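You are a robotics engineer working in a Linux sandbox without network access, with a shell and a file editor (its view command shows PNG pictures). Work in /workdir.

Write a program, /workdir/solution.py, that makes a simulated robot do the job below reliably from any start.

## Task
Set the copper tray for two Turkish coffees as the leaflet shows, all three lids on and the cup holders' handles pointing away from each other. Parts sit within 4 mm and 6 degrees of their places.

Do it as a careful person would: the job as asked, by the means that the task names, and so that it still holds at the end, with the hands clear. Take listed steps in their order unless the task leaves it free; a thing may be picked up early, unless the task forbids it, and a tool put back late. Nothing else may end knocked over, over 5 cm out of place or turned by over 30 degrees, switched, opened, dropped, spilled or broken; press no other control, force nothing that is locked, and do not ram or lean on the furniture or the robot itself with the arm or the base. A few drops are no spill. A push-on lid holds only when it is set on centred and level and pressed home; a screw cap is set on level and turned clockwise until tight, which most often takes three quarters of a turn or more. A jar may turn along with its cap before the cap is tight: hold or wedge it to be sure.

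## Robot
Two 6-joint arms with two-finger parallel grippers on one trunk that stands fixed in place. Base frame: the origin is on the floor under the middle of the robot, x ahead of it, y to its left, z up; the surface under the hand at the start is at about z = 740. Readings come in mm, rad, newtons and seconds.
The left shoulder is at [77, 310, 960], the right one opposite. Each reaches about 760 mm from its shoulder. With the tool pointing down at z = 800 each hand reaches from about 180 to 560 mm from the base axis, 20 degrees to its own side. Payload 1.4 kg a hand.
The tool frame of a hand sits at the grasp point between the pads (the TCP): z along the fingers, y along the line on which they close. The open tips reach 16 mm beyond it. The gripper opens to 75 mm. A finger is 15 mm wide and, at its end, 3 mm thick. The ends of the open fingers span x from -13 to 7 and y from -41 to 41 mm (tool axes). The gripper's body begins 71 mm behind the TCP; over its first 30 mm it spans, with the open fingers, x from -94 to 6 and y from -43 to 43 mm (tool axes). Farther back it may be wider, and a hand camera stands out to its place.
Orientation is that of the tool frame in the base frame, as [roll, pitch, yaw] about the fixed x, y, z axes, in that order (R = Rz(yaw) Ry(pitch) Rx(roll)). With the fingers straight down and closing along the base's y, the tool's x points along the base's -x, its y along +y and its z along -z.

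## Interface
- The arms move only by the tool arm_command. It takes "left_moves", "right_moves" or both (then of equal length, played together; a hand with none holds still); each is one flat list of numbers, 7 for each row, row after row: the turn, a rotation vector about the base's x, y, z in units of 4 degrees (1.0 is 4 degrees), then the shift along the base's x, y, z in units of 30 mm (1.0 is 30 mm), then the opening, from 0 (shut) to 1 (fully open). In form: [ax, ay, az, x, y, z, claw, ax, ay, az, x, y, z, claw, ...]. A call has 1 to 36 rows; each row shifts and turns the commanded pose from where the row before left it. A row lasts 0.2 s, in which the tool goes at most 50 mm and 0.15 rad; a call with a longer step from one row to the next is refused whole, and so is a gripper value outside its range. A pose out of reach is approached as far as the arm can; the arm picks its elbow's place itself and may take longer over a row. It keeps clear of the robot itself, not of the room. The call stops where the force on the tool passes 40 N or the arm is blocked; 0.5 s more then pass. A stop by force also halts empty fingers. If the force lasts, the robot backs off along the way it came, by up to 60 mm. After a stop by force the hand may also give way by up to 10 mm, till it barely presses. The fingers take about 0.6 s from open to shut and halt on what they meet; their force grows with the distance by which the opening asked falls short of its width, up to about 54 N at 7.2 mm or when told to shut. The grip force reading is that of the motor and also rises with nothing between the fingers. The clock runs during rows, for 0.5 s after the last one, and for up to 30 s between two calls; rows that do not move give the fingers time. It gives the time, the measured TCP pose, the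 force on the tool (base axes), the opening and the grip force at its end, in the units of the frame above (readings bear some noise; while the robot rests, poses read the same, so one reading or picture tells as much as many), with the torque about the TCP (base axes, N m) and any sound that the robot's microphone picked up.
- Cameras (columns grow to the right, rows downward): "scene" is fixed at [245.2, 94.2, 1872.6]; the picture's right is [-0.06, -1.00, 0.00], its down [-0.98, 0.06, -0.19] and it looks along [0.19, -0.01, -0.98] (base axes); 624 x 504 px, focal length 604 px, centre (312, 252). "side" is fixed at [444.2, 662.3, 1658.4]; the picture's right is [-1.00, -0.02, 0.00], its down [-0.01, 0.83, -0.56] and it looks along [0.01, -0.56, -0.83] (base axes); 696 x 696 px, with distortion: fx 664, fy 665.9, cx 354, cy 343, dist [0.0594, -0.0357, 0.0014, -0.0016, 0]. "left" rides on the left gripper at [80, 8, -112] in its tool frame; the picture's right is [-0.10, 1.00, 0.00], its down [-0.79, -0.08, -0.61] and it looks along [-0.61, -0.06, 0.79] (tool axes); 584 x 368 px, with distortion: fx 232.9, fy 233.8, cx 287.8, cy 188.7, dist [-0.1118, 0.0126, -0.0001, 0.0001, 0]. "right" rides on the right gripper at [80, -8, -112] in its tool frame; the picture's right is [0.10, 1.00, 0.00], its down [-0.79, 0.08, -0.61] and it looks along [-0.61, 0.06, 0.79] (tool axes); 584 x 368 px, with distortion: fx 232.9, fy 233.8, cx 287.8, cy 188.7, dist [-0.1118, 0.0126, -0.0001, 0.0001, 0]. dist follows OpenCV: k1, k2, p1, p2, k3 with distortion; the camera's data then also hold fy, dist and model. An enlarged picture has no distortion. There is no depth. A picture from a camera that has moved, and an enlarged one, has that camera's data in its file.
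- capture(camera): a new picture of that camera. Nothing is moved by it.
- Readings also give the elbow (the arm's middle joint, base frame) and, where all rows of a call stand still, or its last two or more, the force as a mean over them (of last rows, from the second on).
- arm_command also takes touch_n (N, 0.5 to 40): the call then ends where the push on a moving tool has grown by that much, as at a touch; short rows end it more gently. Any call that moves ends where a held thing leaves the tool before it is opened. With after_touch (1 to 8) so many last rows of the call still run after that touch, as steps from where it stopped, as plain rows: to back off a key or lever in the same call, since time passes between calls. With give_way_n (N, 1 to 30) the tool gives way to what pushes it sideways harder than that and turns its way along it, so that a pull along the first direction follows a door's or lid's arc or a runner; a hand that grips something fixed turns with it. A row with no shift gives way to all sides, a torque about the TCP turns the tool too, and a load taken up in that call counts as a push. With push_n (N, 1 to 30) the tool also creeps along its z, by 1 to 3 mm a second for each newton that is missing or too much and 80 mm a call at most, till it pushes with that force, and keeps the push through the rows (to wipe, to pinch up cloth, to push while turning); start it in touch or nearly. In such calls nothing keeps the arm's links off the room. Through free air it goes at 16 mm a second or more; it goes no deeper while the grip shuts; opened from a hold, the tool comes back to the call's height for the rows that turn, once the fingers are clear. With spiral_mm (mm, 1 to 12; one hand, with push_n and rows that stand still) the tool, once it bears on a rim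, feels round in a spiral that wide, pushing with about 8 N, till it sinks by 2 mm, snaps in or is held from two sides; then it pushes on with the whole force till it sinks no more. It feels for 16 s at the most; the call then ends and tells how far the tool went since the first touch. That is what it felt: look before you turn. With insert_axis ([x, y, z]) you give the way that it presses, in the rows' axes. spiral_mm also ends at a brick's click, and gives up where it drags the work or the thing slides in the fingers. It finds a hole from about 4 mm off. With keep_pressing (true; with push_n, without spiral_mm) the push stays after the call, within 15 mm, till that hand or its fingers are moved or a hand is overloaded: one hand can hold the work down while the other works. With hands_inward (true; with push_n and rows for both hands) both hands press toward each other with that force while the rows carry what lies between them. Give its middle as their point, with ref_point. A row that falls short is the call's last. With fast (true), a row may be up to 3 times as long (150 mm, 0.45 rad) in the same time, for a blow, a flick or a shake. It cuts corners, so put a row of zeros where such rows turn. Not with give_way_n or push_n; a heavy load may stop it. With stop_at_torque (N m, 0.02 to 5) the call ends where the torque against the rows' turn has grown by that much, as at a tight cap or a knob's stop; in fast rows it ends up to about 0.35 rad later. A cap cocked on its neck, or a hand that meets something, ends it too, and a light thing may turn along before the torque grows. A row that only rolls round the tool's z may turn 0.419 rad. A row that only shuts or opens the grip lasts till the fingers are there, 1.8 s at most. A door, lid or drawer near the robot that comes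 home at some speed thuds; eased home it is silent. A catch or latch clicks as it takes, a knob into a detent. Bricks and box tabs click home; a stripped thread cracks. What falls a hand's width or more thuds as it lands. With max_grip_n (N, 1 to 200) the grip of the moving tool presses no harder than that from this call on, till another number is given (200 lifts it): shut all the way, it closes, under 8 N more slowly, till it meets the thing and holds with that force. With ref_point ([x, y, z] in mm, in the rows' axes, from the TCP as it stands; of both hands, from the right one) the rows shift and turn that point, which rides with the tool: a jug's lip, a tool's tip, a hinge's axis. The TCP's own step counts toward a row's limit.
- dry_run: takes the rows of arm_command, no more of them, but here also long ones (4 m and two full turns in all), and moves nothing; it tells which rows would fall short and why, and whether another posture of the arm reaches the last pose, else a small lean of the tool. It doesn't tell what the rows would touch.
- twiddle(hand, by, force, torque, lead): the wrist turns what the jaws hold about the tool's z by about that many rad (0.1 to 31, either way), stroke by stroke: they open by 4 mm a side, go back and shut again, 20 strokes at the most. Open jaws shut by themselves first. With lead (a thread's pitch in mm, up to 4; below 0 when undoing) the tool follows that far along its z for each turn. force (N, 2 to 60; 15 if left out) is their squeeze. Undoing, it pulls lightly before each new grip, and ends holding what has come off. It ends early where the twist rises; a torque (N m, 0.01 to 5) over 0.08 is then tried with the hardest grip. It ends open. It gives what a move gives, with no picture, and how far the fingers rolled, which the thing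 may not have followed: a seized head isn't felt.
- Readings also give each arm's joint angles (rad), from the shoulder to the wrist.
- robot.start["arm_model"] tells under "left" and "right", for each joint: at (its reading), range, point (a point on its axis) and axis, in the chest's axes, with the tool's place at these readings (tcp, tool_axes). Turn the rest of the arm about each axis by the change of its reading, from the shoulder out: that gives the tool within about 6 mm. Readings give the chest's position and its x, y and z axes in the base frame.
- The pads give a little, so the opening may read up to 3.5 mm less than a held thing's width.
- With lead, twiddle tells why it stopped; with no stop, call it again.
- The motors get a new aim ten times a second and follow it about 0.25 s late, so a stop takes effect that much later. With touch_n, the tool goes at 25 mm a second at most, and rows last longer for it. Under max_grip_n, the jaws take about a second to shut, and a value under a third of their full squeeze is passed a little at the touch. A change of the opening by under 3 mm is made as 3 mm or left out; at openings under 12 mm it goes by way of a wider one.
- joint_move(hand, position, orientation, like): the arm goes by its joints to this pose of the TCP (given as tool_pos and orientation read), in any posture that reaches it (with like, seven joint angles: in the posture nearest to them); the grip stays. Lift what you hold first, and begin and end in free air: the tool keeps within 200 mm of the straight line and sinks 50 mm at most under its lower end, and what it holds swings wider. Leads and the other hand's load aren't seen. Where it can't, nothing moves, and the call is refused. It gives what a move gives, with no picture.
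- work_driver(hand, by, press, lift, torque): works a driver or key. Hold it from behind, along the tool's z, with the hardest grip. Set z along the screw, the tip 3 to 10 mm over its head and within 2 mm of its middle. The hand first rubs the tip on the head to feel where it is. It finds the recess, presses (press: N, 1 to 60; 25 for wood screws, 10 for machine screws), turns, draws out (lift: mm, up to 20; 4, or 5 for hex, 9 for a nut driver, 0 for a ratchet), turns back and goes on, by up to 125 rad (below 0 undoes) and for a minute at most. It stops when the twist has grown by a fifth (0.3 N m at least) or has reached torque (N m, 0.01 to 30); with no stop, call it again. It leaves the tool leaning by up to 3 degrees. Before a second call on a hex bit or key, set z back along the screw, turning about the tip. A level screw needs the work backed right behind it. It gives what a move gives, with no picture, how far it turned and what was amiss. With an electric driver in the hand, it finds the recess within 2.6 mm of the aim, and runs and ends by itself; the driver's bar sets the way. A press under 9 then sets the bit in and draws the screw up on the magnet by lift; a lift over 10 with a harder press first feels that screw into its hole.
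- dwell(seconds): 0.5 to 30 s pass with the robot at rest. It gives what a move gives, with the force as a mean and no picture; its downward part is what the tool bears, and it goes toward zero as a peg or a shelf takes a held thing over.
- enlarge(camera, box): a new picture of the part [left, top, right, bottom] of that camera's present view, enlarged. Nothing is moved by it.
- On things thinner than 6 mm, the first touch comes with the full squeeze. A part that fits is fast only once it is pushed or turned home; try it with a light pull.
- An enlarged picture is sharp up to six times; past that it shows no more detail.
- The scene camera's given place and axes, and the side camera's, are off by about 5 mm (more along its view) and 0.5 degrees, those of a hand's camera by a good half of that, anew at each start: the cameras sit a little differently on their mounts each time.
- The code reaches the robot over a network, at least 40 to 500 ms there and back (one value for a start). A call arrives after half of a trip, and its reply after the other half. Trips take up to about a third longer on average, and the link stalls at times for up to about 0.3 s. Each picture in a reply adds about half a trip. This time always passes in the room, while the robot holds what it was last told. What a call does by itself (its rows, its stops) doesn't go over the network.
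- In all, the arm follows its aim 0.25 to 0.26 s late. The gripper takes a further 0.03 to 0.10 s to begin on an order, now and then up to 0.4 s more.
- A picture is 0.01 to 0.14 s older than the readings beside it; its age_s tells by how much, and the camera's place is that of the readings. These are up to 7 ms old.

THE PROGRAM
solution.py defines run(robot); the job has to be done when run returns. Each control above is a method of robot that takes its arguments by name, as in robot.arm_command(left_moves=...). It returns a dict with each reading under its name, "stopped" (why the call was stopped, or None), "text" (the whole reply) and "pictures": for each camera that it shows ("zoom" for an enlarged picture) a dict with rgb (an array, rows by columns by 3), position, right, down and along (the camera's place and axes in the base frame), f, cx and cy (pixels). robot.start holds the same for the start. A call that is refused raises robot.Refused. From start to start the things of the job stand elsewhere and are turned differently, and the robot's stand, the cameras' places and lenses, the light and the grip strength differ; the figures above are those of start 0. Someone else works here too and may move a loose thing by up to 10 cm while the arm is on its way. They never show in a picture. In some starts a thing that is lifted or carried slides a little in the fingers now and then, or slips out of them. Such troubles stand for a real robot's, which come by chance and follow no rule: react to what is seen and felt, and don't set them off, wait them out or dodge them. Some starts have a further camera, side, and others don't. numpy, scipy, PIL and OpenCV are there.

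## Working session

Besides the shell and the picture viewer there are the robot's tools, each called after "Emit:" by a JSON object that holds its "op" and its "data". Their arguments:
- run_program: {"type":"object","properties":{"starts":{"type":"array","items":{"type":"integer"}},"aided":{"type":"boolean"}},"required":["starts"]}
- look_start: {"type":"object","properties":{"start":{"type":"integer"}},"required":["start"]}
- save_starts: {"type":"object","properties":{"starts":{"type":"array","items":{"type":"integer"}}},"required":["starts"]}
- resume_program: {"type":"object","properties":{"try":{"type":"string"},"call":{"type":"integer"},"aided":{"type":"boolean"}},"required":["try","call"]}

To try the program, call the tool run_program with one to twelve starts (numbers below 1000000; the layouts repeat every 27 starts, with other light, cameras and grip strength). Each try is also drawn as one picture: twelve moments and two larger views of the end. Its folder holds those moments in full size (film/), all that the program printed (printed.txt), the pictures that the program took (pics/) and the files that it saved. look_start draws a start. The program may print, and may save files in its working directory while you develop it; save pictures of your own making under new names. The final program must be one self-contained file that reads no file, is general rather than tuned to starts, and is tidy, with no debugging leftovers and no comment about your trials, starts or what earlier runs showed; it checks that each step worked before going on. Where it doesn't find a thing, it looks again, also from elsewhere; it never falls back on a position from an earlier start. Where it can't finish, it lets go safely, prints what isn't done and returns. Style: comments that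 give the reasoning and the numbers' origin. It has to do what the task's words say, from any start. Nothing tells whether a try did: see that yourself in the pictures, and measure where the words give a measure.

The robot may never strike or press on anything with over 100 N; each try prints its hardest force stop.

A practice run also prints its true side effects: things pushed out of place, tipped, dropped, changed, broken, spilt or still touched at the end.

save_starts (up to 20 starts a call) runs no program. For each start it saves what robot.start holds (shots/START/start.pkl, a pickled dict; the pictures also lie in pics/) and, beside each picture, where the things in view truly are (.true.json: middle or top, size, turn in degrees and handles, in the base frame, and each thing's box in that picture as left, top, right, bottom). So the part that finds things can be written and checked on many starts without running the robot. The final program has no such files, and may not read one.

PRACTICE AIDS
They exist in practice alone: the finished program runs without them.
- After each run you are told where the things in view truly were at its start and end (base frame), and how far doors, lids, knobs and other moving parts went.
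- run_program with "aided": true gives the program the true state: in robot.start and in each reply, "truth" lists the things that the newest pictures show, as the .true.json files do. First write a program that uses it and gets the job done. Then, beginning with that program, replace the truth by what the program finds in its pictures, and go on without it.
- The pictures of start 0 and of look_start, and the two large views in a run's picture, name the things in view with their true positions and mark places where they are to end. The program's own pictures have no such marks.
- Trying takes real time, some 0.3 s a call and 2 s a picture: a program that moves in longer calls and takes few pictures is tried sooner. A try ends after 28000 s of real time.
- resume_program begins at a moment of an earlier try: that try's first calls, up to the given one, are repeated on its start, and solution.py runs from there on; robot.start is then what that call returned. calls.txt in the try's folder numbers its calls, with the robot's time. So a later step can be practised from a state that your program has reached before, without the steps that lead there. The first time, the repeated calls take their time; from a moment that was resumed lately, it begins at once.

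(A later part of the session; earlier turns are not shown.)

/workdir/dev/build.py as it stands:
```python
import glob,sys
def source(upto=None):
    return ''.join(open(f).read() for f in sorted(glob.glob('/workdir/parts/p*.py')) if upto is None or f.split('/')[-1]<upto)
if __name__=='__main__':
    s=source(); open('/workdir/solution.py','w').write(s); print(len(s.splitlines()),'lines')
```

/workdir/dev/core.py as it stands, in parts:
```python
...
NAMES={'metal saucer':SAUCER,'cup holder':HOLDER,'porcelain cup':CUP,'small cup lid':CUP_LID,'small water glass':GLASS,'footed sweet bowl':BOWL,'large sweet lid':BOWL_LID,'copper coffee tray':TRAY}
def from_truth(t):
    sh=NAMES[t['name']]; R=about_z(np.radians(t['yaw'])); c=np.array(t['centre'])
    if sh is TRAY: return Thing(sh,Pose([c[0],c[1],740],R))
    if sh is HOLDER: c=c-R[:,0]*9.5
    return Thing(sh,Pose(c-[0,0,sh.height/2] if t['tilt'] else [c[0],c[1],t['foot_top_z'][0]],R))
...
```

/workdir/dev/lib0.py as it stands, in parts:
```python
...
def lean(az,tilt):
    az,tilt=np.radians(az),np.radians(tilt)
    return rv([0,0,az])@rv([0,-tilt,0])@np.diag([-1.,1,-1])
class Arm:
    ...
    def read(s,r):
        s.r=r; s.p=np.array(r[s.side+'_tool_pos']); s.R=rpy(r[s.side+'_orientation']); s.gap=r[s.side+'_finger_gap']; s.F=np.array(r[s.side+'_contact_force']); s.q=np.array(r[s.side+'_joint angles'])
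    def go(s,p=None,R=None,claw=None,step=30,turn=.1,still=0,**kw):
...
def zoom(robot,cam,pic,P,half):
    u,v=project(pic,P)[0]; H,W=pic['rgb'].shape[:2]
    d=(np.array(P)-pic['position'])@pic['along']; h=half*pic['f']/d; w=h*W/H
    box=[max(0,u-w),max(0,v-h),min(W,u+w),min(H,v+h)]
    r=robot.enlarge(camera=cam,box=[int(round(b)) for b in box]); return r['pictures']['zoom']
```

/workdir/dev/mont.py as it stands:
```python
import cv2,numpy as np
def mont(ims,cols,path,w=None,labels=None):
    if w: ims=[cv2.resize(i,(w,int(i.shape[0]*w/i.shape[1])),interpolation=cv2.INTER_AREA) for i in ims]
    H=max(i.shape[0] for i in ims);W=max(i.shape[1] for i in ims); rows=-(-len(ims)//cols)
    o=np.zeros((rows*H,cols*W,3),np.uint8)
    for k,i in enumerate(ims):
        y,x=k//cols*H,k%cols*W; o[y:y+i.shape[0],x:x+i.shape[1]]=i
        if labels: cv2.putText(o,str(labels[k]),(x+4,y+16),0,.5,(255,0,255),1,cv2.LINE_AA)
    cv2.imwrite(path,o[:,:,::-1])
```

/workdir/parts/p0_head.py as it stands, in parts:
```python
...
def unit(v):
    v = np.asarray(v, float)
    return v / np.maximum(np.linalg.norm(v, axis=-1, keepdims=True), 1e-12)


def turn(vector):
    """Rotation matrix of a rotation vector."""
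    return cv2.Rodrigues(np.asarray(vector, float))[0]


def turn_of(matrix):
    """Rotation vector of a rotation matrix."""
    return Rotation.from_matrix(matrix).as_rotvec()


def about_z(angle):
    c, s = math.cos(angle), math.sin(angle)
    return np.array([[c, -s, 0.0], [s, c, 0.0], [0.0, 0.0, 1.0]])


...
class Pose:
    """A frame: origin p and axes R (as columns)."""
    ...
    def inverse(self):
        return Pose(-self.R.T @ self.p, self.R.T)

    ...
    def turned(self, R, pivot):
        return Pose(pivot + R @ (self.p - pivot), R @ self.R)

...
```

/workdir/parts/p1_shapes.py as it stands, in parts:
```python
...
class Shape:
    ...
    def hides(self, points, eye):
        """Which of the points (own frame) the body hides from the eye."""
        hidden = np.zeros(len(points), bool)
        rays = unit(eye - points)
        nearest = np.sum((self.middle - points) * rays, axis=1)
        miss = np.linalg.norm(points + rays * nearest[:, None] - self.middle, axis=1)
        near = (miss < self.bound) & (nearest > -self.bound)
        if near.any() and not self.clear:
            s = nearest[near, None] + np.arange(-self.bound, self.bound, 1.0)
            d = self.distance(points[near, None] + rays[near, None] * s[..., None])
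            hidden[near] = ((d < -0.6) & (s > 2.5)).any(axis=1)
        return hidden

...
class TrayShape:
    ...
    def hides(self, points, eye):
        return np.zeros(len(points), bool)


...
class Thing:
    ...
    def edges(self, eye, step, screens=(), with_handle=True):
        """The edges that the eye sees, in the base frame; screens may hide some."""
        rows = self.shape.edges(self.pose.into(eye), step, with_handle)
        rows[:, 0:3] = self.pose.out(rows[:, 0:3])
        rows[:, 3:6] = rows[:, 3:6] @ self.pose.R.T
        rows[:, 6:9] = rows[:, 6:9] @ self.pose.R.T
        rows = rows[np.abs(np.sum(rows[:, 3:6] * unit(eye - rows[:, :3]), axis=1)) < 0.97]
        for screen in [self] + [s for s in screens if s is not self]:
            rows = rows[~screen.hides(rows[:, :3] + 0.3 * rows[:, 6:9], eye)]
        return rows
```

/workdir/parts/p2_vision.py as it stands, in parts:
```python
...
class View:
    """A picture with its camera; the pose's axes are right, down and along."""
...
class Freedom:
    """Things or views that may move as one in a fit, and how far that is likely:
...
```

View /workdir/pics/a.png

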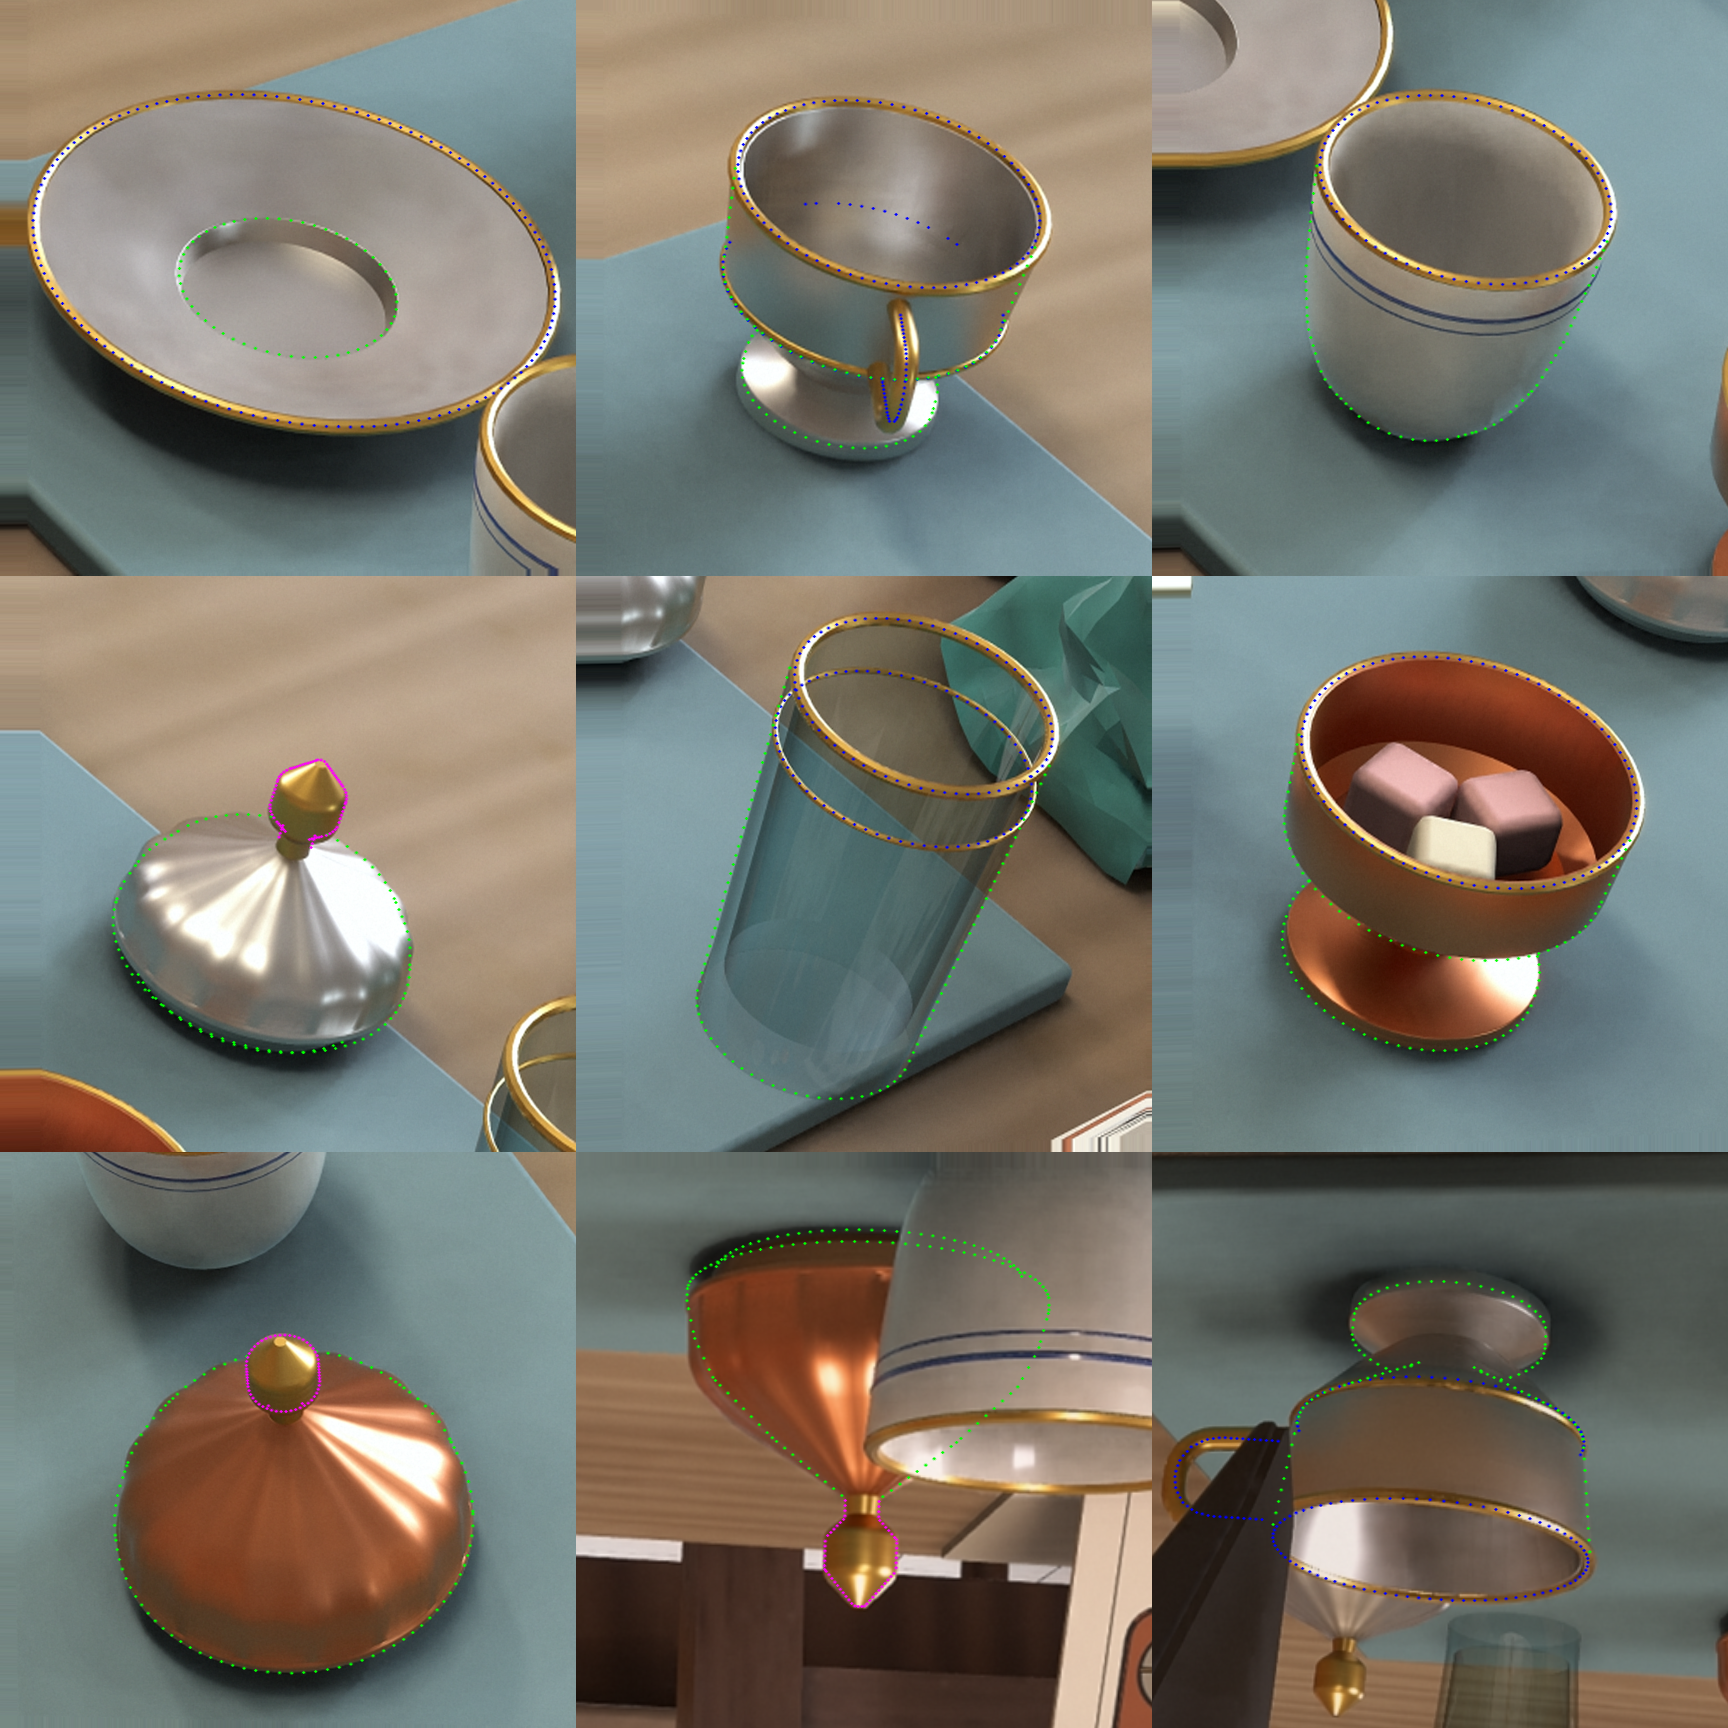

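```bash
cd /workdir; python3 - <<'E'
import re
s=open('parts/p1_shapes.py').read()
s=s.replace("((d < -0.6) & (s > 2.5))","((d < -0.6) & (s > 1.0))")
s=s.replace("rows = rows[~screen.hides(rows[:, :3] + 0.3 * rows[:, 6:9], eye)]",
"""lifted = rows[:, :3] + 0.3 * rows[:, 6:9] + unit(eye - rows[:, :3]) * rows[:, 10:11] / 2
            rows = rows[~screen.hides(lifted, eye)]""")
open('parts/p1_shapes.py','w').write(s)
E
cat > dev/t3.py <<'E'
from core import *
def tool(r,side): return Pose(r[side+'_tool_pos'],Rotation.from_euler('xyz',r[side+'_orientation']).as_matrix())
def align(views,things,toolp):
    best=None
    base=[v.pose for v in views]
    for a in [(0,0,0)]+[tuple(s*0.06*np.eye(3)[i]) for i in range(3) for s in(-1,1)]:
        for v,b in zip(views,base): v.pose=b.turned(turn(a),toolp.p)
        fit(views,things,[Freedom(views,toolp.p,8,8,4,4)],[14,8,4,2,1.5],step=4,screens=things)
        sc=sum(t.gold*t.seen for t in things)/sum(t.seen for t in things)
        if best is None or sc>best[0]: best=(sc,[v.pose for v in views])
    for v,p in zip(views,best[1]): v.pose=p
    return best[0],views[0].pose*base[0].inverse()
if __name__=='__main__':
  data=[]
  for s in (0,1,3,9):
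    o=pickle.load(open(f'/workdir/runs/006_start{s}/out.pkl','rb'))
    things=[from_truth(t) for t in o['truth2'] if t['name'] in NAMES and t['tilt']==0 and 'lid' not in t['name']]
    for side,r,full,z,cp,cR in o['hand']:
        views=[View(z),View(full)]; T=tool(r,side)
        sc,C=align(views,things,T); TT=C*T
        print(s,side,'%.2f'%sc,'dp',TT.p-T.p,'w',np.degrees(turn_of(C.R)),'tool',np.degrees(T.R.T@turn_of(C.R)),'q',np.array(r[side+'_joint angles'])[[0,1,3,4,5,6]],'cmd-read',cp-T.p)
        data.append((s,side,r,T.p,T.R,TT.p,TT.R,sc))
  pickle.dump(data,open('kin.pkl','wb'))
E
cd dev; python3 t3.py
```

```text
0 left 0.26 dp [ 1.58  2.45 -0.73] w [-0.54  0.9  -0.03] tool [ 0.56  0.89 -0.02] q [0.43 0.48 1.59 0.99 1.6  0.41] cmd-read [ 3.36 -1.13 -3.08]
0 left 0.29 dp [-0.45  2.16 -2.44] w [-0.33  0.5   0.05] tool [ 0.58 -0.11 -0.13] q [ 0.47  0.5   1.58  0.95  1.5  -0.69] cmd-read [-2.31 -1.01 -3.93]
0 left 0.33 dp [ 0.   -0.28 -1.22] w [-0.69  0.81 -0.33] tool [0.8  0.74 0.24] q [0.33 0.52 1.54 0.97 1.59 0.23] cmd-read [ 1.89  1.63 -0.68]
0 left 0.32 dp [-0.24  2.73 -2.62] w [-0.4   0.55 -0.09] tool [ 0.67 -0.13 -0.  ] q [ 0.51  0.41  1.77  0.86  1.49 -0.62] cmd-read [-0.81 -2.14  3.45]
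0 left 0.28 dp [ 1.74  2.91 -1.43] w [-0.3   0.89 -0.23] tool [0.67 0.68 0.15] q [0.59 0.42 1.7  0.91 1.58 0.16] cmd-read [ 0.93 -1.18 -0.33]
0 left 0.31 dp [-1.31  0.94 -2.86] w [ 0.    0.78 -0.24] tool [0.79 0.17 0.14] q [ 0.58  0.72  1.18  1.15  1.49 -0.77] cmd-read [ 1.32 -0.58 -1.08]
0 right 0.05 dp [-6.11  0.96  0.31] w [-3.58  0.35 -1.44] tool [3.43 1.72 0.55] q [0.8  0.67 1.26 0.95 1.67 0.38] cmd-read [ 0.99  0.31 -3.85]
0 right 0.11 dp [  0.91 -22.65  -0.71] w [-1.82  1.67  2.16] tool [ 1.17  1.92 -2.39] q [0.74 0.75 1.18 1.06 1.67 0.6 ] cmd-read [ 0.43 -1.89 -4.12]
0 right 0.04 dp [-5.04  4.1   4.05] w [-1.18 -1.16 -3.87] tool [ 2.7  -1.03  3.07] q [0.9  0.7  1.23 0.94 1.86 0.76] cmd-read [ 0.99 -0.62  4.77]
0 right 0.12 dp [  4.8  -19.81  14.4 ] w [-0.29  6.18  1.38] tool [ 0.17  6.15 -1.51] q [0.75 0.83 1.03 1.05 1.81 0.78] cmd-read [ 0.16 -0.24 -2.72]
0 right 0.06 dp [ 3.67  8.53 -6.62] w [3.31 0.22 0.44] tool [-0.38 -3.31 -0.36] q [ 0.9   0.79  1.06  1.13  1.45 -0.64] cmd-read [-1.07  2.73  3.22]
0 right 0.08 dp [ -1.7  -19.77  -7.07] w [-0.62 -0.23  1.43] tool [ 0.42  0.35 -1.48] q [ 0.72  0.77  1.11  1.16  1.54 -0.18] cmd-read [ 0.52 -4.14  1.68]
1 left 0.43 dp [-4.39  8.05  0.53] w [ 0.55  1.98 -1.81] tool [0.15 2.06 1.8 ] q [0.35 0.7  1.29 0.98 1.59 0.15] cmd-read [ 5.37  0.27 -3.33]
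1 left 0.39 dp [-1.02  8.24  1.45] w [ 0.82  1.91 -1.51] tool [0.27 2.07 1.5 ] q [ 0.41  0.78  1.06  1.22  1.57 -0.06] cmd-read [-1.13 -1.93 -3.13]
1 left 0.33 dp [-6.26  3.25  1.66] w [ 0.11  2.18 -2.22] tool [-0.4   2.12  2.24] q [0.27 0.74 1.24 1.11 1.59 0.45] cmd-read [1.63 1.7  3.79]
1 left 0.40 dp [ 3.19  9.51 -1.37] w [ 1.54  2.23 -1.98] tool [1.57 2.52 1.56] q [ 0.43  0.76  1.12  0.98  1.41 -0.52] cmd-read [ 2.9  -3.12 -3.29]
1 left 0.38 dp [-1.59  7.2  -0.12] w [ 0.48  1.68 -2.07] tool [1.1  1.56 1.92] q [ 0.38  0.69  1.25  1.06  1.51 -0.37] cmd-read [-1.53  5.61  5.7 ]
1 left 0.37 dp [-0.72 10.16 -0.49] w [ 0.99  1.57 -1.78] tool [0.58 1.85 1.69] q [ 0.49  0.69  1.28  0.97  1.53 -0.19] cmd-read [ 1.43  2.41 -4.94]
1 right 0.29 dp [ 1.13  7.34 -1.09] w [-0.28 -3.07 -0.67] tool [ 2.29 -2.18  0.01] q [ 0.69  0.75  1.11  0.99  1.56 -0.  ] cmd-read [ 2.19  0.86 -1.72]
1 right 0.27 dp [ 0.18  7.18 -2.77] w [ 0.36 -2.71  0.24] tool [ 2.28 -1.29 -0.82] q [ 0.63  0.79  1.03  1.11  1.44 -0.57] cmd-read [ 1.72 -0.6  -2.41]
1 right 0.32 dp [-2.54  9.21  0.51] w [-0.57 -2.46 -0.86] tool [ 2.52 -0.19 -0.86] q [ 0.5   0.81  1.15  0.67  1.14 -0.65] cmd-read [ 0.9   0.34 -9.04]
1 right 0.31 dp [0.91 6.46 2.38] w [-0.56 -2.78 -1.03] tool [ 2.06 -2.2  -0.07] q [0.59 0.7  1.37 0.51 1.62 0.09] cmd-read [-1.35 -0.54  6.13]
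1 right 0.25 dp [ 2.34  6.41 -0.92] w [-0.33 -3.21 -0.57] tool [ 1.6  -2.86  0.06] q [0.68 0.7  1.24 0.9  1.66 0.29] cmd-read [-0.08 -0.84 -3.85]
1 right 0.33 dp [-3.41  9.24 -0.1 ] w [-0.6  -2.56 -0.74] tool [ 2.56 -0.02 -0.95] q [ 0.51  0.86  0.98  0.84  1.13 -0.71] cmd-read [ 1.9  -2.93 -4.2 ]
3 left 0.40 dp [ 0.24  5.24 -2.43] w [ 0.83  0.76 -2.48] tool [-0.49  0.88  2.53] q [0.36 0.7  1.23 1.11 1.58 0.23] cmd-read [ 1.12 -3.1  -1.88]
3 left 0.28 dp [ 2.47  5.05 -0.9 ] w [ 1.09  1.15 -2.27] tool [0.24 1.58 2.26] q [ 0.46  0.73  1.21  1.06  1.54 -0.25] cmd-read [ 1.68 -4.46 -3.79]
3 left 0.37 dp [-1.28  3.99 -3.71] w [ 1.14  1.06 -2.81] tool [-0.8   0.96  2.96] q [0.45 0.72 1.23 1.05 1.65 0.53] cmd-read [-0.74  1.57  5.58]
3 left 0.20 dp [ 1.14  6.61 -6.77] w [-0.01 -0.39 -2.75] tool [-0.17 -0.15  2.77] q [ 0.5   0.7   1.3   1.09  1.52 -0.7 ] cmd-read [-2.95 -2.79  4.52]
3 left 0.37 dp [-1.03  4.23 -3.15] w [ 0.91  0.94 -2.85] tool [-0.71  0.91  2.91] q [0.41 0.62 1.37 1.08 1.61 0.43] cmd-read [-0.5   2.84  3.43]
3 left 0.29 dp [-0.55  3.39 -2.33] w [ 0.57  0.28 -2.94] tool [-0.1   0.55  2.95] q [ 0.37  0.69  1.25  1.14  1.56 -0.31] cmd-read [ 0.85  0.81 -2.59]
3 right 0.14 dp [  0.88  -5.9  -10.01] w [-2.21  0.87 -1.17] tool [0.96 2.36 0.74] q [ 0.5   0.75  1.3   0.52  1.24 -0.47] cmd-read [ 2.8   3.42 -0.63]
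3 right 0.17 dp [ 2.1  -8.35 -8.95] w [-2.64  0.11 -1.45] tool [1.21 2.54 1.08] q [ 0.68  0.75  1.23  0.84  1.37 -0.54] cmd-read [0.64 0.88 0.57]
3 right 0.28 dp [-0.51 -3.03 -8.33] w [-2.73  0.27 -2.05] tool [3.06 1.41 0.64] q [0.64 0.7  1.37 0.56 1.67 0.17] cmd-read [ 2.76 -1.63  7.18]
3 right 0.20 dp [ 3.92 -8.32 -6.43] w [-2.95  0.59 -1.57] tool [1.96 2.63 0.89] q [ 0.67  0.73  1.16  0.87  1.51 -0.18] cmd-read [-1.27  2.2  -1.78]
3 right 0.33 dp [ 1.5  -4.22 -6.29] w [-2.64 -0.23 -1.95] tool [ 3.21 -0.5   0.45] q [0.67 0.83 1.05 0.88 1.9  0.7 ] cmd-read [ 2.51 -2.94 -1.93]
3 right 0.20 dp [ 2.71 -4.15 -3.99] w [-3.17  1.66 -1.62] tool [1.11 3.52 1.33] q [ 0.61  0.72  1.22  0.93  1.5  -0.28] cmd-read [-1.14 -1.36  6.77]
9 left 0.46 dp [4.75 2.11 1.97] w [ 2.98 -1.07 -1.88] tool [-1.21  2.16  2.72] q [ 0.37  0.72  1.18  0.89  1.26 -0.67] cmd-read [ 4.   -4.74 -2.52]
9 left 0.54 dp [-4.05 -0.99  3.04] w [ 3.11 -0.84 -2.28] tool [-2.17 -1.23  3.05] q [0.38 0.74 1.12 1.02 1.71 0.49] cmd-read [ 0.75  1.13 -2.47]
9 left 0.53 dp [-4.46 -0.62  3.61] w [ 3.19 -0.47 -1.95] tool [-2.19 -0.41  3.04] q [0.26 0.63 1.43 0.69 1.67 0.21] cmd-read [0.01 1.93 4.69]
9 left 0.46 dp [-1.81  3.18  2.86] w [ 3.04 -1.56 -1.7 ] tool [-2.57 -0.08  2.82] q [ 0.34  0.69  1.3   0.78  1.54 -0.12] cmd-read [-0.28 -3.05 -2.94]
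9 left 0.55 dp [-5.45 -1.9   3.78] w [ 2.91 -0.3  -2.36] tool [-1.69 -1.1   3.18] q [0.29 0.66 1.33 0.84 1.77 0.53] cmd-read [2.03 2.42 8.2 ]
9 left 0.34 dp [-2.18 -0.12  4.05] w [ 2.4 -0.4 -2.8] tool [-1.9  -1.02  3.02] q [0.24 0.67 1.24 1.14 1.62 0.5 ] cmd-read [ 0.16  2.09 -2.43]
9 right 0.20 dp [ 0.66 -3.16 -5.89] w [ 0.77  1.06 -0.85] tool [-1.03 -0.22  1.16] q [ 0.62  0.77  1.15  0.98  1.45 -0.48] cmd-read [ 0.34  3.92 -3.8 ]
9 right 0.29 dp [-1.4  -1.37 -5.68] w [ 0.71  0.63 -0.67] tool [-0.31 -0.06  1.12] q [ 0.65  0.81  1.15  0.52  1.48 -0.12] cmd-read [ -1.06   1.11 -10.59]
9 right 0.26 dp [ 3.3  -3.38 -4.59] w [ 1.29  1.16 -0.69] tool [-1.28  0.82  1.08] q [0.76 0.78 1.13 0.99 1.71 0.5 ] cmd-read [0.92 3.73 8.74]
9 right 0.24 dp [-3.5   0.04 -5.66] w [ 0.63  0.84 -0.61] tool [-0.54 -0.34  1.03] q [ 0.56  0.81  1.12  0.79  1.24 -0.64] cmd-read [ 0.99 -0.41 -4.29]
9 right 0.26 dp [-2.67 -3.3  -5.38] w [ 0.09  0.9  -0.85] tool [-0.19  0.06  1.22] q [ 0.65  0.87  1.04  0.71  1.14 -0.64] cmd-read [ 1.28  5.13 -2.83]
9 right 0.26 dp [ 0.48 -0.72 -6.87] w [ 0.76  0.45 -1.08] tool [-0.56 -0.    1.28] q [0.75 0.78 1.08 1.01 1.63 0.22] cmd-read [-0.47  2.36  4.61]
```

```bash
cd /workdir; cat > dev/t4.py <<'E'
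from core import *
from scipy.optimize import least_squares
def fk(q,sg):
    q0,q1,q3,q4,q5,q6=q
    Ry=lambda a:turn([0,a,0])
    R=about_z(-sg*q0); p=np.array([60,sg*300,960.])+R@[20,0,0]
    R=R@Ry(q1); p=p+R@[0,0,264]
    R=R@Ry(q3-np.pi/2); p=p+R@[245,0,60]
    R=R@Ry(q4-np.pi/2); p=p+R@[0,0,-74]
    R=R@turn([sg*(q5-np.pi/2),0,0])@about_z(sg*q6); p=p+R@[-44,0,-166.3]
    return Pose(p,R@np.diag([-1,1,-1.]))
D=pickle.load(open('kin.pkl','rb'))
for s,side in [(0,'left'),(1,'left'),(1,'right'),(3,'left'),(3,'right'),(9,'left'),(9,'right')]:
    d=[x for x in D if x[:2]==(s,side)]; sg=1 if side=='left' else -1
    Q=[np.array(x[2][side+'_joint angles'])[[0,1,3,4,5,6]] for x in d]
    if s==0 or s==1: print('fk-read',[np.round(fk(q,sg).p-x[3],1).tolist() for q,x in zip(Q,d)][:3])
    def res(x,full=False):
        out=[]
        for q,e in zip(Q,d):
            A=fk(q,sg);B=fk(q+x[:6],sg)*Pose(x[6:9],turn(x[9:12]))
            out.append(np.r_[(B.p-A.p)-(e[5]-e[3]),np.degrees(turn_of(B.R@A.R.T)-turn_of(e[6]@e[4].T))*3])
        return np.array(out) if full else np.r_[np.ravel(out),x[:6]/.04,x[6:9]/2.5,x[9:]/.006]
    r=least_squares(res,np.zeros(12)); e=res(r.x,True)
    print(s,side,'dq deg',np.degrees(r.x[:6]),'mount',r.x[6:9],'rms mm',e[:,:3].std(0),'deg',e[:,3:].std(0)/3,'mean',e.mean(0))
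E
cd dev; python3 t4.py
```

```text
fk-read [[0.0, 0.1, -0.2], [0.2, 0.5, -0.0], [0.1, 0.1, -0.2]]
0 left dq deg [-0.69  0.2   0.23 -0.02 -0.74 -0.72] mount [-1.1  -1.24 -0.17] rms mm [0.83 1.36 0.61] deg [0.13 0.11 0.13] mean [-0.08 -0.09  0.01  0.08  0.05  0.01]
fk-read [[-0.7, -0.2, -0.6], [-0.4, 0.0, -0.3], [0.4, -0.2, 0.3]]
1 left dq deg [-0.25  1.74 -2.43  2.42 -0.18 -2.1 ] mount [ 4.37  3.32 -2.99] rms mm [1.31 1.31 0.43] deg [0.22 0.33 0.23] mean [-0.2   0.13 -0.07 -0.12 -0.19  0.06]
fk-read [[0.0, -0.7, -0.5], [-0.1, 0.2, 0.4], [-0.1, 0.1, 0.3]]
1 right dq deg [ 1.08 -1.57  2.78 -2.97  2.32  0.75] mount [-3.04  2.24  2.98] rms mm [0.77 0.35 0.54] deg [0.34 0.12 0.23] mean [ 0.07  0.03  0.03 -0.09  0.07  0.12]
3 left dq deg [-0.54  0.76 -0.45  0.46 -0.27 -3.16] mount [ 1.17 -1.14 -0.21] rms mm [0.94 1.02 1.84] deg [0.23 0.43 0.23] mean [-0.08  0.02 -0.01 -0.07 -0.08  0.03]
3 right dq deg [ 0.04  2.45 -2.41  1.94  2.46  0.84] mount [ 0.92  0.78 -3.11] rms mm [1.32 1.66 1.15] deg [0.25 0.54 0.36] mean [-0.13 -0.07 -0.04  0.12 -0.07  0.07]
9 left dq deg [ 1.43  0.87 -1.2   0.25  2.71 -1.66] mount [ 4.32  3.67 -5.72] rms mm [1.12 0.69 0.28] deg [0.19 0.32 0.15] mean [-0.08  0.1  -0.06 -0.09 -0.1  -0.02]
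9 right dq deg [-0.59 -0.59  2.49 -1.78 -0.64  0.62] mount [-2.51  1.55  0.48] rms mm [1.51 1.36 0.81] deg [0.25 0.28 0.19] mean [-0.03  0.1   0.02 -0.24  0.03  0.05]
```

```bash
cd /workdir; cat > solution.py <<'E'
import sys; sys.path.insert(0,'/workdir/dev')
from lib0 import *
import pickle, time
def run(robot):
    T=robot.start['truth']; L,R=Arm(robot,'left'),Arm(robot,'right')
    out={'start':robot.start}
    def park(a):
        s=1 if a.side=='left' else -1
        a.go([a.cp[0],a.cp[1],max(a.cp[2],1000)]); a.go([260,s*420,1000],lean(s*30,0)); a.go([150,s*560,1000],lean(s*70,0))
    park(L); park(R)
    r=robot.capture(camera='scene'); pic=r['pictures']['scene']; out['scene']=pic; T=r['truth']; out['truth2']=T
    out['tiles']=[robot.enlarge(camera='scene',box=[i*208,j*168,i*208+208,j*168+168])['pictures']['zoom'] for i in range(3) for j in range(3)]
    out['zooms']=[]
    for t in T:
        if 'board' in t['name'] or 'shirt' in t['name']: continue
        try: out['zooms'].append((zoom(robot,'scene',pic,t['centre'],190 if 'tray' in t['name'] else 75),t))
        except Exception as e: print(e)
    rng=np.random.default_rng(int(abs(pic['position'][0])*10))
    out['hand']=[]; out['fingers']=[]; out['close']=[]
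    for a,s in ((L,1),(R,-1)):
        a.go([260,s*420,1000],lean(s*30,0)); a.go([330,s*250,960],lean(0,0)); a.go([300,s*120,900],lean(-s*45,0))
        for claw in (0,.4,1):
            a.go(claw=claw,still=5)
            full=robot.capture(camera=a.side)['pictures'][a.side]
            zs=[robot.enlarge(camera=a.side,box=[197,110,387,230])['pictures']['zoom']]
            for k in ((0,) if claw==0 else (-1,1)): zs.append(zoom(robot,a.side,full,a.p+a.R@[0,k*claw*39,8],19))
            out['fingers'].append((a.side,a.r,full,zs))
        a.go([330,s*250,960],lean(0,0))
        for t in T:
            if 'board' in t['name'] or 'shirt' in t['name']: continue
            c=np.array(t['centre'])
            if 'tray' not in t['name'] and s*(c[1]-60)<0: continue
            d=c[:2]-[60,s*300]; az=np.degrees(np.arctan2(d[1],d[0]))+rng.uniform(-25,25)
            tilt=min(35,max(0,(np.linalg.norm(d)-480)/4)+rng.uniform(0,22)); Rr=lean(az,tilt)
            cam=Rr@[80,0,-112]; u=-cam/np.linalg.norm(cam)
            tgt=c-u*((850-c[2])/-u[2])*np.array([rng.uniform(.7,1),rng.uniform(.7,1),1])
            if tgt[0]+cam[0]<215: continue
            a.go([*a.cp[:2],900]); a.go([*tgt[:2],900],Rr); a.go(tgt,still=2)
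            full=robot.capture(camera=a.side)['pictures'][a.side]
            try: out['close'].append((a.side,a.r,full,zoom(robot,a.side,full,c,130 if 'tray' in t['name'] else 62),t))
            except Exception as e: print(e)
        a.go([*a.cp[:2],900]);a.go([330,s*250,960],lean(0,0))
    out['grip']=[]
    for yaw in (0,90):
        L.go([360,90,900],lean(-yaw,0)); R.go([340,-130,920],lean(85,40),still=2)
        full=robot.capture(camera='right')['pictures']['right']
        out['grip'].append((R.r,full,zoom(robot,'right',full,L.p+[0,0,80],150),zoom(robot,'right',full,L.p+[0,0,25],60)))
    pickle.dump(out,open('out.pkl','wb'))
E
```

```text
(no output)
```

Emit:
{"op": "run_program", "data": {"starts": [10,16,22,29,34,45], "aided": true}}

```text
start 10: the program ran to its end; ended at 118 s after 144 calls; force stops 0; side effects: none; picture: runs/007_start10/film.png
truly, at the start (base frame, mm): copper coffee tray middle [505.0, 65.0, 747.0], turned -90.0 degrees; metal saucer middle [453.0, 301.0, 756.0], turned -87.0 degrees; cup holder middle [444.0, 428.0, 769.0], turned -138.0 degrees; porcelain cup middle [565.0, 279.0, 770.0], turned -87.0 degrees; small cup lid middle [564.0, 454.0, 770.0], turned -77.0 degrees; small water glass middle [639.0, 463.0, 784.0], turned 171.0 degrees; metal saucer middle [423.0, -209.0, 756.0], turned -5.0 degrees; cup holder middle [418.0, -299.0, 769.0], turned -178.0 degrees; porcelain cup middle [549.0, -145.0, 770.0], turned -70.0 degrees; small cup lid middle [529.0, -246.0, 770.0], turned -15.0 degrees; small water glass middle [650.0, -245.0, 784.0], turned -85.0 degrees; footed sweet bowl middle [599.0, 366.0, 770.0], turned 29.0 degrees; large sweet lid middle [639.0, -134.0, 776.0], turned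 -5.0 degrees; sweets board middle [545.0, -225.0, 744.0], turned -90.0 degrees; cup board middle [538.0, 352.0, 744.0], turned -87.0 degrees
truly, at the end (base frame, mm): copper coffee tray middle [505.0, 65.0, 747.0], turned -90.0 degrees; metal saucer middle [453.0, 301.0, 756.0], turned -87.0 degrees; cup holder middle [444.0, 428.0, 769.0], turned -138.0 degrees; porcelain cup middle [565.0, 279.0, 770.0], turned -87.0 degrees; small cup lid middle [564.0, 454.0, 770.0], turned -77.0 degrees; small water glass middle [639.0, 463.0, 784.0], turned 171.0 degrees; metal saucer middle [423.0, -209.0, 756.0], turned -5.0 degrees; cup holder middle [418.0, -299.0, 769.0], turned -178.0 degrees; porcelain cup middle [549.0, -145.0, 770.0], turned -70.0 degrees; small cup lid middle [529.0, -246.0, 770.0], turned -15.0 degrees; small water glass middle [650.0, -245.0, 784.0], turned -85.0 degrees; footed sweet bowl middle [599.0, 366.0, 770.0], turned 29.0 degrees; large sweet lid middle [639.0, -134.0, 776.0], turned -5.0 degrees; sweets board middle [545.0, -225.0, 744.0], turned -90.0 degrees; cup board middle [538.0, 352.0, 744.0], turned -87.0 degrees; coffee service leaflet middle [800.0, 65.0, 873.0], turned -90.0 degrees

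start 16: the program ran to its end; ended at 129 s after 139 calls; force stops 0; side effects: none; picture: runs/007_start16/film.png
truly, at the start (base frame, mm): copper coffee tray middle [505.0, 65.0, 747.0], turned -90.0 degrees; metal saucer middle [440.0, 324.0, 756.0], turned -93.0 degrees; cup holder middle [422.0, 437.0, 769.0], turned -115.0 degrees; porcelain cup middle [533.0, 309.0, 770.0], turned -93.0 degrees; small cup lid middle [539.0, 418.0, 770.0], turned -93.0 degrees; small water glass middle [637.0, 448.0, 784.0], turned -118.0 degrees; metal saucer middle [457.0, -180.0, 756.0], turned -90.0 degrees; cup holder middle [314.0, -143.0, 761.0], turned 147.0 degrees; porcelain cup middle [550.0, -170.0, 770.0], turned -90.0 degrees; small cup lid middle [512.0, -328.0, 770.0], turned -117.0 degrees; small water glass middle [661.0, -304.0, 784.0], turned 19.0 degrees; footed sweet bowl middle [616.0, 362.0, 770.0], turned -81.0 degrees; large sweet lid middle [679.0, -199.0, 776.0], turned -155.0 degrees; sweets board middle [545.0, -225.0, 744.0], turned -90.0 degrees; cup board middle [531.0, 364.0, 744.0], turned -93.0 degrees
truly, at the end (base frame, mm): copper coffee tray middle [505.0, 65.0, 747.0], turned -90.0 degrees; metal saucer middle [440.0, 324.0, 756.0], turned -93.0 degrees; cup holder middle [422.0, 437.0, 769.0], turned -115.0 degrees; porcelain cup middle [533.0, 309.0, 770.0], turned -93.0 degrees; small cup lid middle [539.0, 418.0, 770.0], turned -93.0 degrees; small water glass middle [637.0, 448.0, 784.0], turned -118.0 degrees; metal saucer middle [457.0, -180.0, 756.0], turned -90.0 degrees; cup holder middle [314.0, -143.0, 761.0], turned 147.0 degrees; porcelain cup middle [550.0, -170.0, 770.0], turned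 -90.0 degrees; small cup lid middle [512.0, -328.0, 770.0], turned -117.0 degrees; small water glass middle [661.0, -304.0, 784.0], turned 19.0 degrees; footed sweet bowl middle [616.0, 362.0, 770.0], turned -81.0 degrees; large sweet lid middle [679.0, -199.0, 776.0], turned -155.0 degrees; sweets board middle [545.0, -225.0, 744.0], turned -90.0 degrees; cup board middle [531.0, 364.0, 744.0], turned -93.0 degrees; coffee service leaflet middle [800.0, 65.0, 873.0], turned -90.0 degrees

start 22: the program ran to its end; ended at 121 s after 144 calls; force stops 0; side effects: none; picture: runs/007_start22/film.png
truly, at the start (base frame, mm): copper coffee tray middle [505.0, 65.0, 747.0], turned -90.0 degrees; metal saucer middle [404.0, 309.0, 756.0], turned 157.0 degrees; cup holder middle [415.0, 456.0, 769.0], turned -32.0 degrees; porcelain cup middle [535.0, 278.0, 770.0], turned -123.0 degrees; small cup lid middle [551.0, 426.0, 770.0], turned 50.0 degrees; small water glass middle [678.0, 411.0, 784.0], turned -24.0 degrees; metal saucer middle [428.0, -196.0, 756.0], turned -34.0 degrees; cup holder middle [314.0, -330.0, 761.0], turned -117.0 degrees; porcelain cup middle [570.0, -195.0, 770.0], turned 11.0 degrees; small cup lid middle [537.0, -333.0, 770.0], turned -78.0 degrees; small water glass middle [609.0, -328.0, 784.0], turned 167.0 degrees; footed sweet bowl middle [627.0, 269.0, 770.0], turned 149.0 degrees; large sweet lid middle [674.0, -202.0, 776.0], turned 51.0 degrees; sweets board middle [545.0, -225.0, 744.0], turned -90.0 degrees; cup board middle [545.0, 355.0, 744.0], turned -90.0 degrees; teal t-shirt middle [666.0, 611.0, 771.0], its own corners (two of the hem, then the upper outer ends) [[700.0, 583.0, 742.0],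 [642.0, 594.0, 741.0], [580.0, 579.0, 741.0], [714.0, 648.0, 741.0]], the middle of its top edge [609.0, 626.0, 762.0], 20% lying open
truly, at the end (base frame, mm): copper coffee tray middle [505.0, 65.0, 747.0], turned -90.0 degrees; metal saucer middle [404.0, 309.0, 756.0], turned 157.0 degrees; cup holder middle [415.0, 456.0, 769.0], turned -32.0 degrees; porcelain cup middle [535.0, 278.0, 770.0], turned -123.0 degrees; small cup lid middle [551.0, 426.0, 770.0], turned 50.0 degrees; small water glass middle [678.0, 411.0, 784.0], turned -24.0 degrees; metal saucer middle [428.0, -196.0, 756.0], turned -34.0 degrees; cup holder middle [314.0, -330.0, 761.0], turned -117.0 degrees; porcelain cup middle [570.0, -195.0, 770.0], turned 11.0 degrees; small cup lid middle [537.0, -333.0, 770.0], turned -78.0 degrees; small water glass middle [609.0, -328.0, 784.0], turned 167.0 degrees; footed sweet bowl middle [627.0, 269.0, 770.0], turned 149.0 degrees; large sweet lid middle [674.0, -202.0, 776.0], turned 51.0 degrees; sweets board middle [545.0, -225.0, 744.0], turned -90.0 degrees; cup board middle [545.0, 355.0, 744.0], turned -90.0 degrees; coffee service leaflet middle [812.0, 82.0, 873.0], turned -90.0 degrees

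start 29: the program ran to its end; ended at 178 s after 144 calls; force stops 0; side effects: none; picture: runs/007_start29/film.png
truly, at the start (base frame, mm): copper coffee tray middle [465.0, 99.0, 747.0], turned -173.0 degrees; metal saucer middle [457.0, 310.0, 756.0], turned -90.0 degrees; cup holder middle [457.0, 433.0, 769.0], turned -37.0 degrees; porcelain cup middle [550.0, 300.0, 770.0], turned -90.0 degrees; small cup lid middle [570.0, 451.0, 770.0], turned 7.0 degrees; small water glass middle [675.0, 408.0, 784.0], turned 74.0 degrees; metal saucer middle [410.0, -197.0, 756.0], turned 17.0 degrees; cup holder middle [420.0, -303.0, 769.0], turned -88.0 degrees; porcelain cup middle [520.0, -190.0, 770.0], turned -84.0 degrees; small cup lid middle [543.0, -325.0, 770.0], turned 131.0 degrees; small water glass middle [624.0, -290.0, 784.0], turned -84.0 degrees; footed sweet bowl middle [625.0, 331.0, 770.0], turned -165.0 degrees; large sweet lid middle [597.0, -204.0, 776.0], turned 17.0 degrees; sweets board middle [521.0, -245.0, 744.0], turned -84.0 degrees; cup board middle [545.0, 355.0, 744.0], turned -90.0 degrees
truly, at the end (base frame, mm): copper coffee tray middle [465.0, 99.0, 747.0], turned -173.0 degrees; metal saucer middle [457.0, 310.0, 756.0], turned -90.0 degrees; cup holder middle [457.0, 433.0, 769.0], turned -37.0 degrees; porcelain cup middle [550.0, 300.0, 770.0], turned -90.0 degrees; small cup lid middle [570.0, 451.0, 770.0], turned 7.0 degrees; small water glass middle [675.0, 408.0, 784.0], turned 74.0 degrees; metal saucer middle [410.0, -197.0, 756.0], turned 17.0 degrees; cup holder middle [420.0, -303.0, 769.0], turned -88.0 degrees; porcelain cup middle [520.0, -190.0, 770.0], turned -84.0 degrees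; small cup lid middle [543.0, -325.0, 770.0], turned 131.0 degrees; small water glass middle [624.0, -290.0, 784.0], turned -84.0 degrees; footed sweet bowl middle [625.0, 331.0, 770.0], turned -165.0 degrees; large sweet lid middle [597.0, -204.0, 776.0], turned 17.0 degrees; sweets board middle [521.0, -245.0, 744.0], turned -84.0 degrees; cup board middle [545.0, 355.0, 744.0], turned -90.0 degrees

start 34: the program ran to its end; ended at 146 s after 139 calls; force stops 0; side effects: none; picture: runs/007_start34/film.png
truly, at the start (base frame, mm): copper coffee tray middle [489.0, -32.0, 747.0], turned 93.0 degrees; metal saucer middle [431.0, 216.0, 756.0], turned -84.0 degrees; cup holder middle [394.0, 329.0, 769.0], turned 179.0 degrees; porcelain cup middle [638.0, 348.0, 770.0], turned -35.0 degrees; small cup lid middle [553.0, 282.0, 770.0], turned 95.0 degrees; small water glass middle [520.0, 358.0, 784.0], turned -6.0 degrees; metal saucer middle [435.0, -311.0, 756.0], turned 72.0 degrees; cup holder middle [416.0, -437.0, 769.0], turned -71.0 degrees; porcelain cup middle [546.0, -275.0, 770.0], turned -93.0 degrees; small cup lid middle [540.0, -384.0, 770.0], turned -93.0 degrees; small water glass middle [616.0, -423.0, 784.0], turned 33.0 degrees; footed sweet bowl middle [649.0, 223.0, 770.0], turned 125.0 degrees; large sweet lid middle [630.0, -261.0, 776.0], turned 131.0 degrees; sweets board middle [538.0, -329.0, 744.0], turned -93.0 degrees; cup board middle [545.0, 255.0, 744.0], turned -90.0 degrees; teal t-shirt middle [666.0, 511.0, 771.0], its own corners (two of the hem, then the upper outer ends) [[700.0, 483.0, 742.0], [642.0, 494.0, 741.0], [580.0, 479.0, 741.0], [714.0, 548.0, 741.0]], the middle of its top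 edge [609.0, 526.0, 762.0], 20% lying open
truly, at the end (base frame, mm): copper coffee tray middle [489.0, -32.0, 747.0], turned 93.0 degrees; metal saucer middle [431.0, 216.0, 756.0], turned -84.0 degrees; cup holder middle [394.0, 329.0, 769.0], turned 179.0 degrees; porcelain cup middle [638.0, 348.0, 770.0], turned -35.0 degrees; small cup lid middle [553.0, 282.0, 770.0], turned 95.0 degrees; small water glass middle [520.0, 358.0, 784.0], turned -6.0 degrees; metal saucer middle [435.0, -311.0, 756.0], turned 72.0 degrees; cup holder middle [416.0, -437.0, 769.0], turned -71.0 degrees; porcelain cup middle [546.0, -275.0, 770.0], turned -93.0 degrees; small cup lid middle [591.0, -336.0, 770.0], turned -97.0 degrees; small water glass middle [616.0, -423.0, 784.0], turned 33.0 degrees; footed sweet bowl middle [649.0, 223.0, 770.0], turned 125.0 degrees; large sweet lid middle [630.0, -261.0, 776.0], turned 131.0 degrees; cup board middle [545.0, 255.0, 744.0], turned -90.0 degrees; sweets board middle [538.0, -329.0, 744.0], turned -93.0 degrees

start 45: the program ran to its end; ended at 151 s after 144 calls; force stops 0; side effects: none; picture: runs/007_start45/film.png
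truly, at the start (base frame, mm): copper coffee tray middle [479.0, 62.0, 747.0], turned -164.0 degrees; metal saucer middle [457.0, 310.0, 756.0], turned -90.0 degrees; cup holder middle [354.0, 430.0, 761.0], turned -93.0 degrees; porcelain cup middle [559.0, 309.0, 770.0], turned 82.0 degrees; small cup lid middle [566.0, 391.0, 770.0], turned 114.0 degrees; small water glass middle [653.0, 376.0, 784.0], turned -1.0 degrees; metal saucer middle [430.0, -153.0, 756.0], turned -86.0 degrees; cup holder middle [433.0, -299.0, 769.0], turned -23.0 degrees; porcelain cup middle [550.0, -170.0, 770.0], turned -90.0 degrees; small cup lid middle [567.0, -317.0, 770.0], turned -42.0 degrees; small water glass middle [686.0, -293.0, 784.0], turned 87.0 degrees; footed sweet bowl middle [642.0, 265.0, 770.0], turned 19.0 degrees; large sweet lid middle [640.0, -192.0, 776.0], turned -78.0 degrees; sweets board middle [545.0, -225.0, 744.0], turned -90.0 degrees; cup board middle [545.0, 355.0, 744.0], turned -90.0 degrees
truly, at the end (base frame, mm): copper coffee tray middle [479.0, 62.0, 747.0], turned -164.0 degrees; metal saucer middle [457.0, 310.0, 756.0], turned -90.0 degrees; cup holder middle [354.0, 430.0, 761.0], turned -93.0 degrees; porcelain cup middle [559.0, 309.0, 770.0], turned 82.0 degrees; small cup lid middle [566.0, 391.0, 770.0], turned 114.0 degrees; small water glass middle [653.0, 376.0, 784.0], turned -1.0 degrees; metal saucer middle [430.0, -153.0, 756.0], turned -86.0 degrees; cup holder middle [433.0, -299.0, 769.0], turned -23.0 degrees; porcelain cup middle [550.0, -170.0, 770.0], turned -90.0 degrees; small cup lid middle [567.0, -317.0, 770.0], turned -42.0 degrees; small water glass middle [686.0, -293.0, 784.0], turned 87.0 degrees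; footed sweet bowl middle [642.0, 265.0, 770.0], turned 19.0 degrees; large sweet lid middle [640.0, -192.0, 776.0], turned -78.0 degrees; sweets board middle [545.0, -225.0, 744.0], turned -90.0 degrees; cup board middle [545.0, 355.0, 744.0], turned -90.0 degrees; coffee service leaflet middle [800.0, 65.0, 873.0], turned -90.0 degrees
```

```bash
cd /workdir; cat > dev/t1.py <<'E'
from core import *
o=pickle.load(open('/workdir/runs/007_start10/out.pkl','rb'))
ims=[]
for r,full,z1,z2 in o['grip']:
    T=Pose(r['left_tool_pos'],Rotation.from_euler('xyz',r['left_orientation']).as_matrix())
    for z in (z1,z2): ims.append(z['rgb'][::-1,::-1].copy())
for k in (2,0): ims+=[z['rgb'] for z in o['fingers'][k][3]]
mont([np.uint8(255*(i/255.)**.6) for i in ims],3,'/workdir/pics/a.png')
E
cd dev; python3 t1.py
```

```text
(no output)
```

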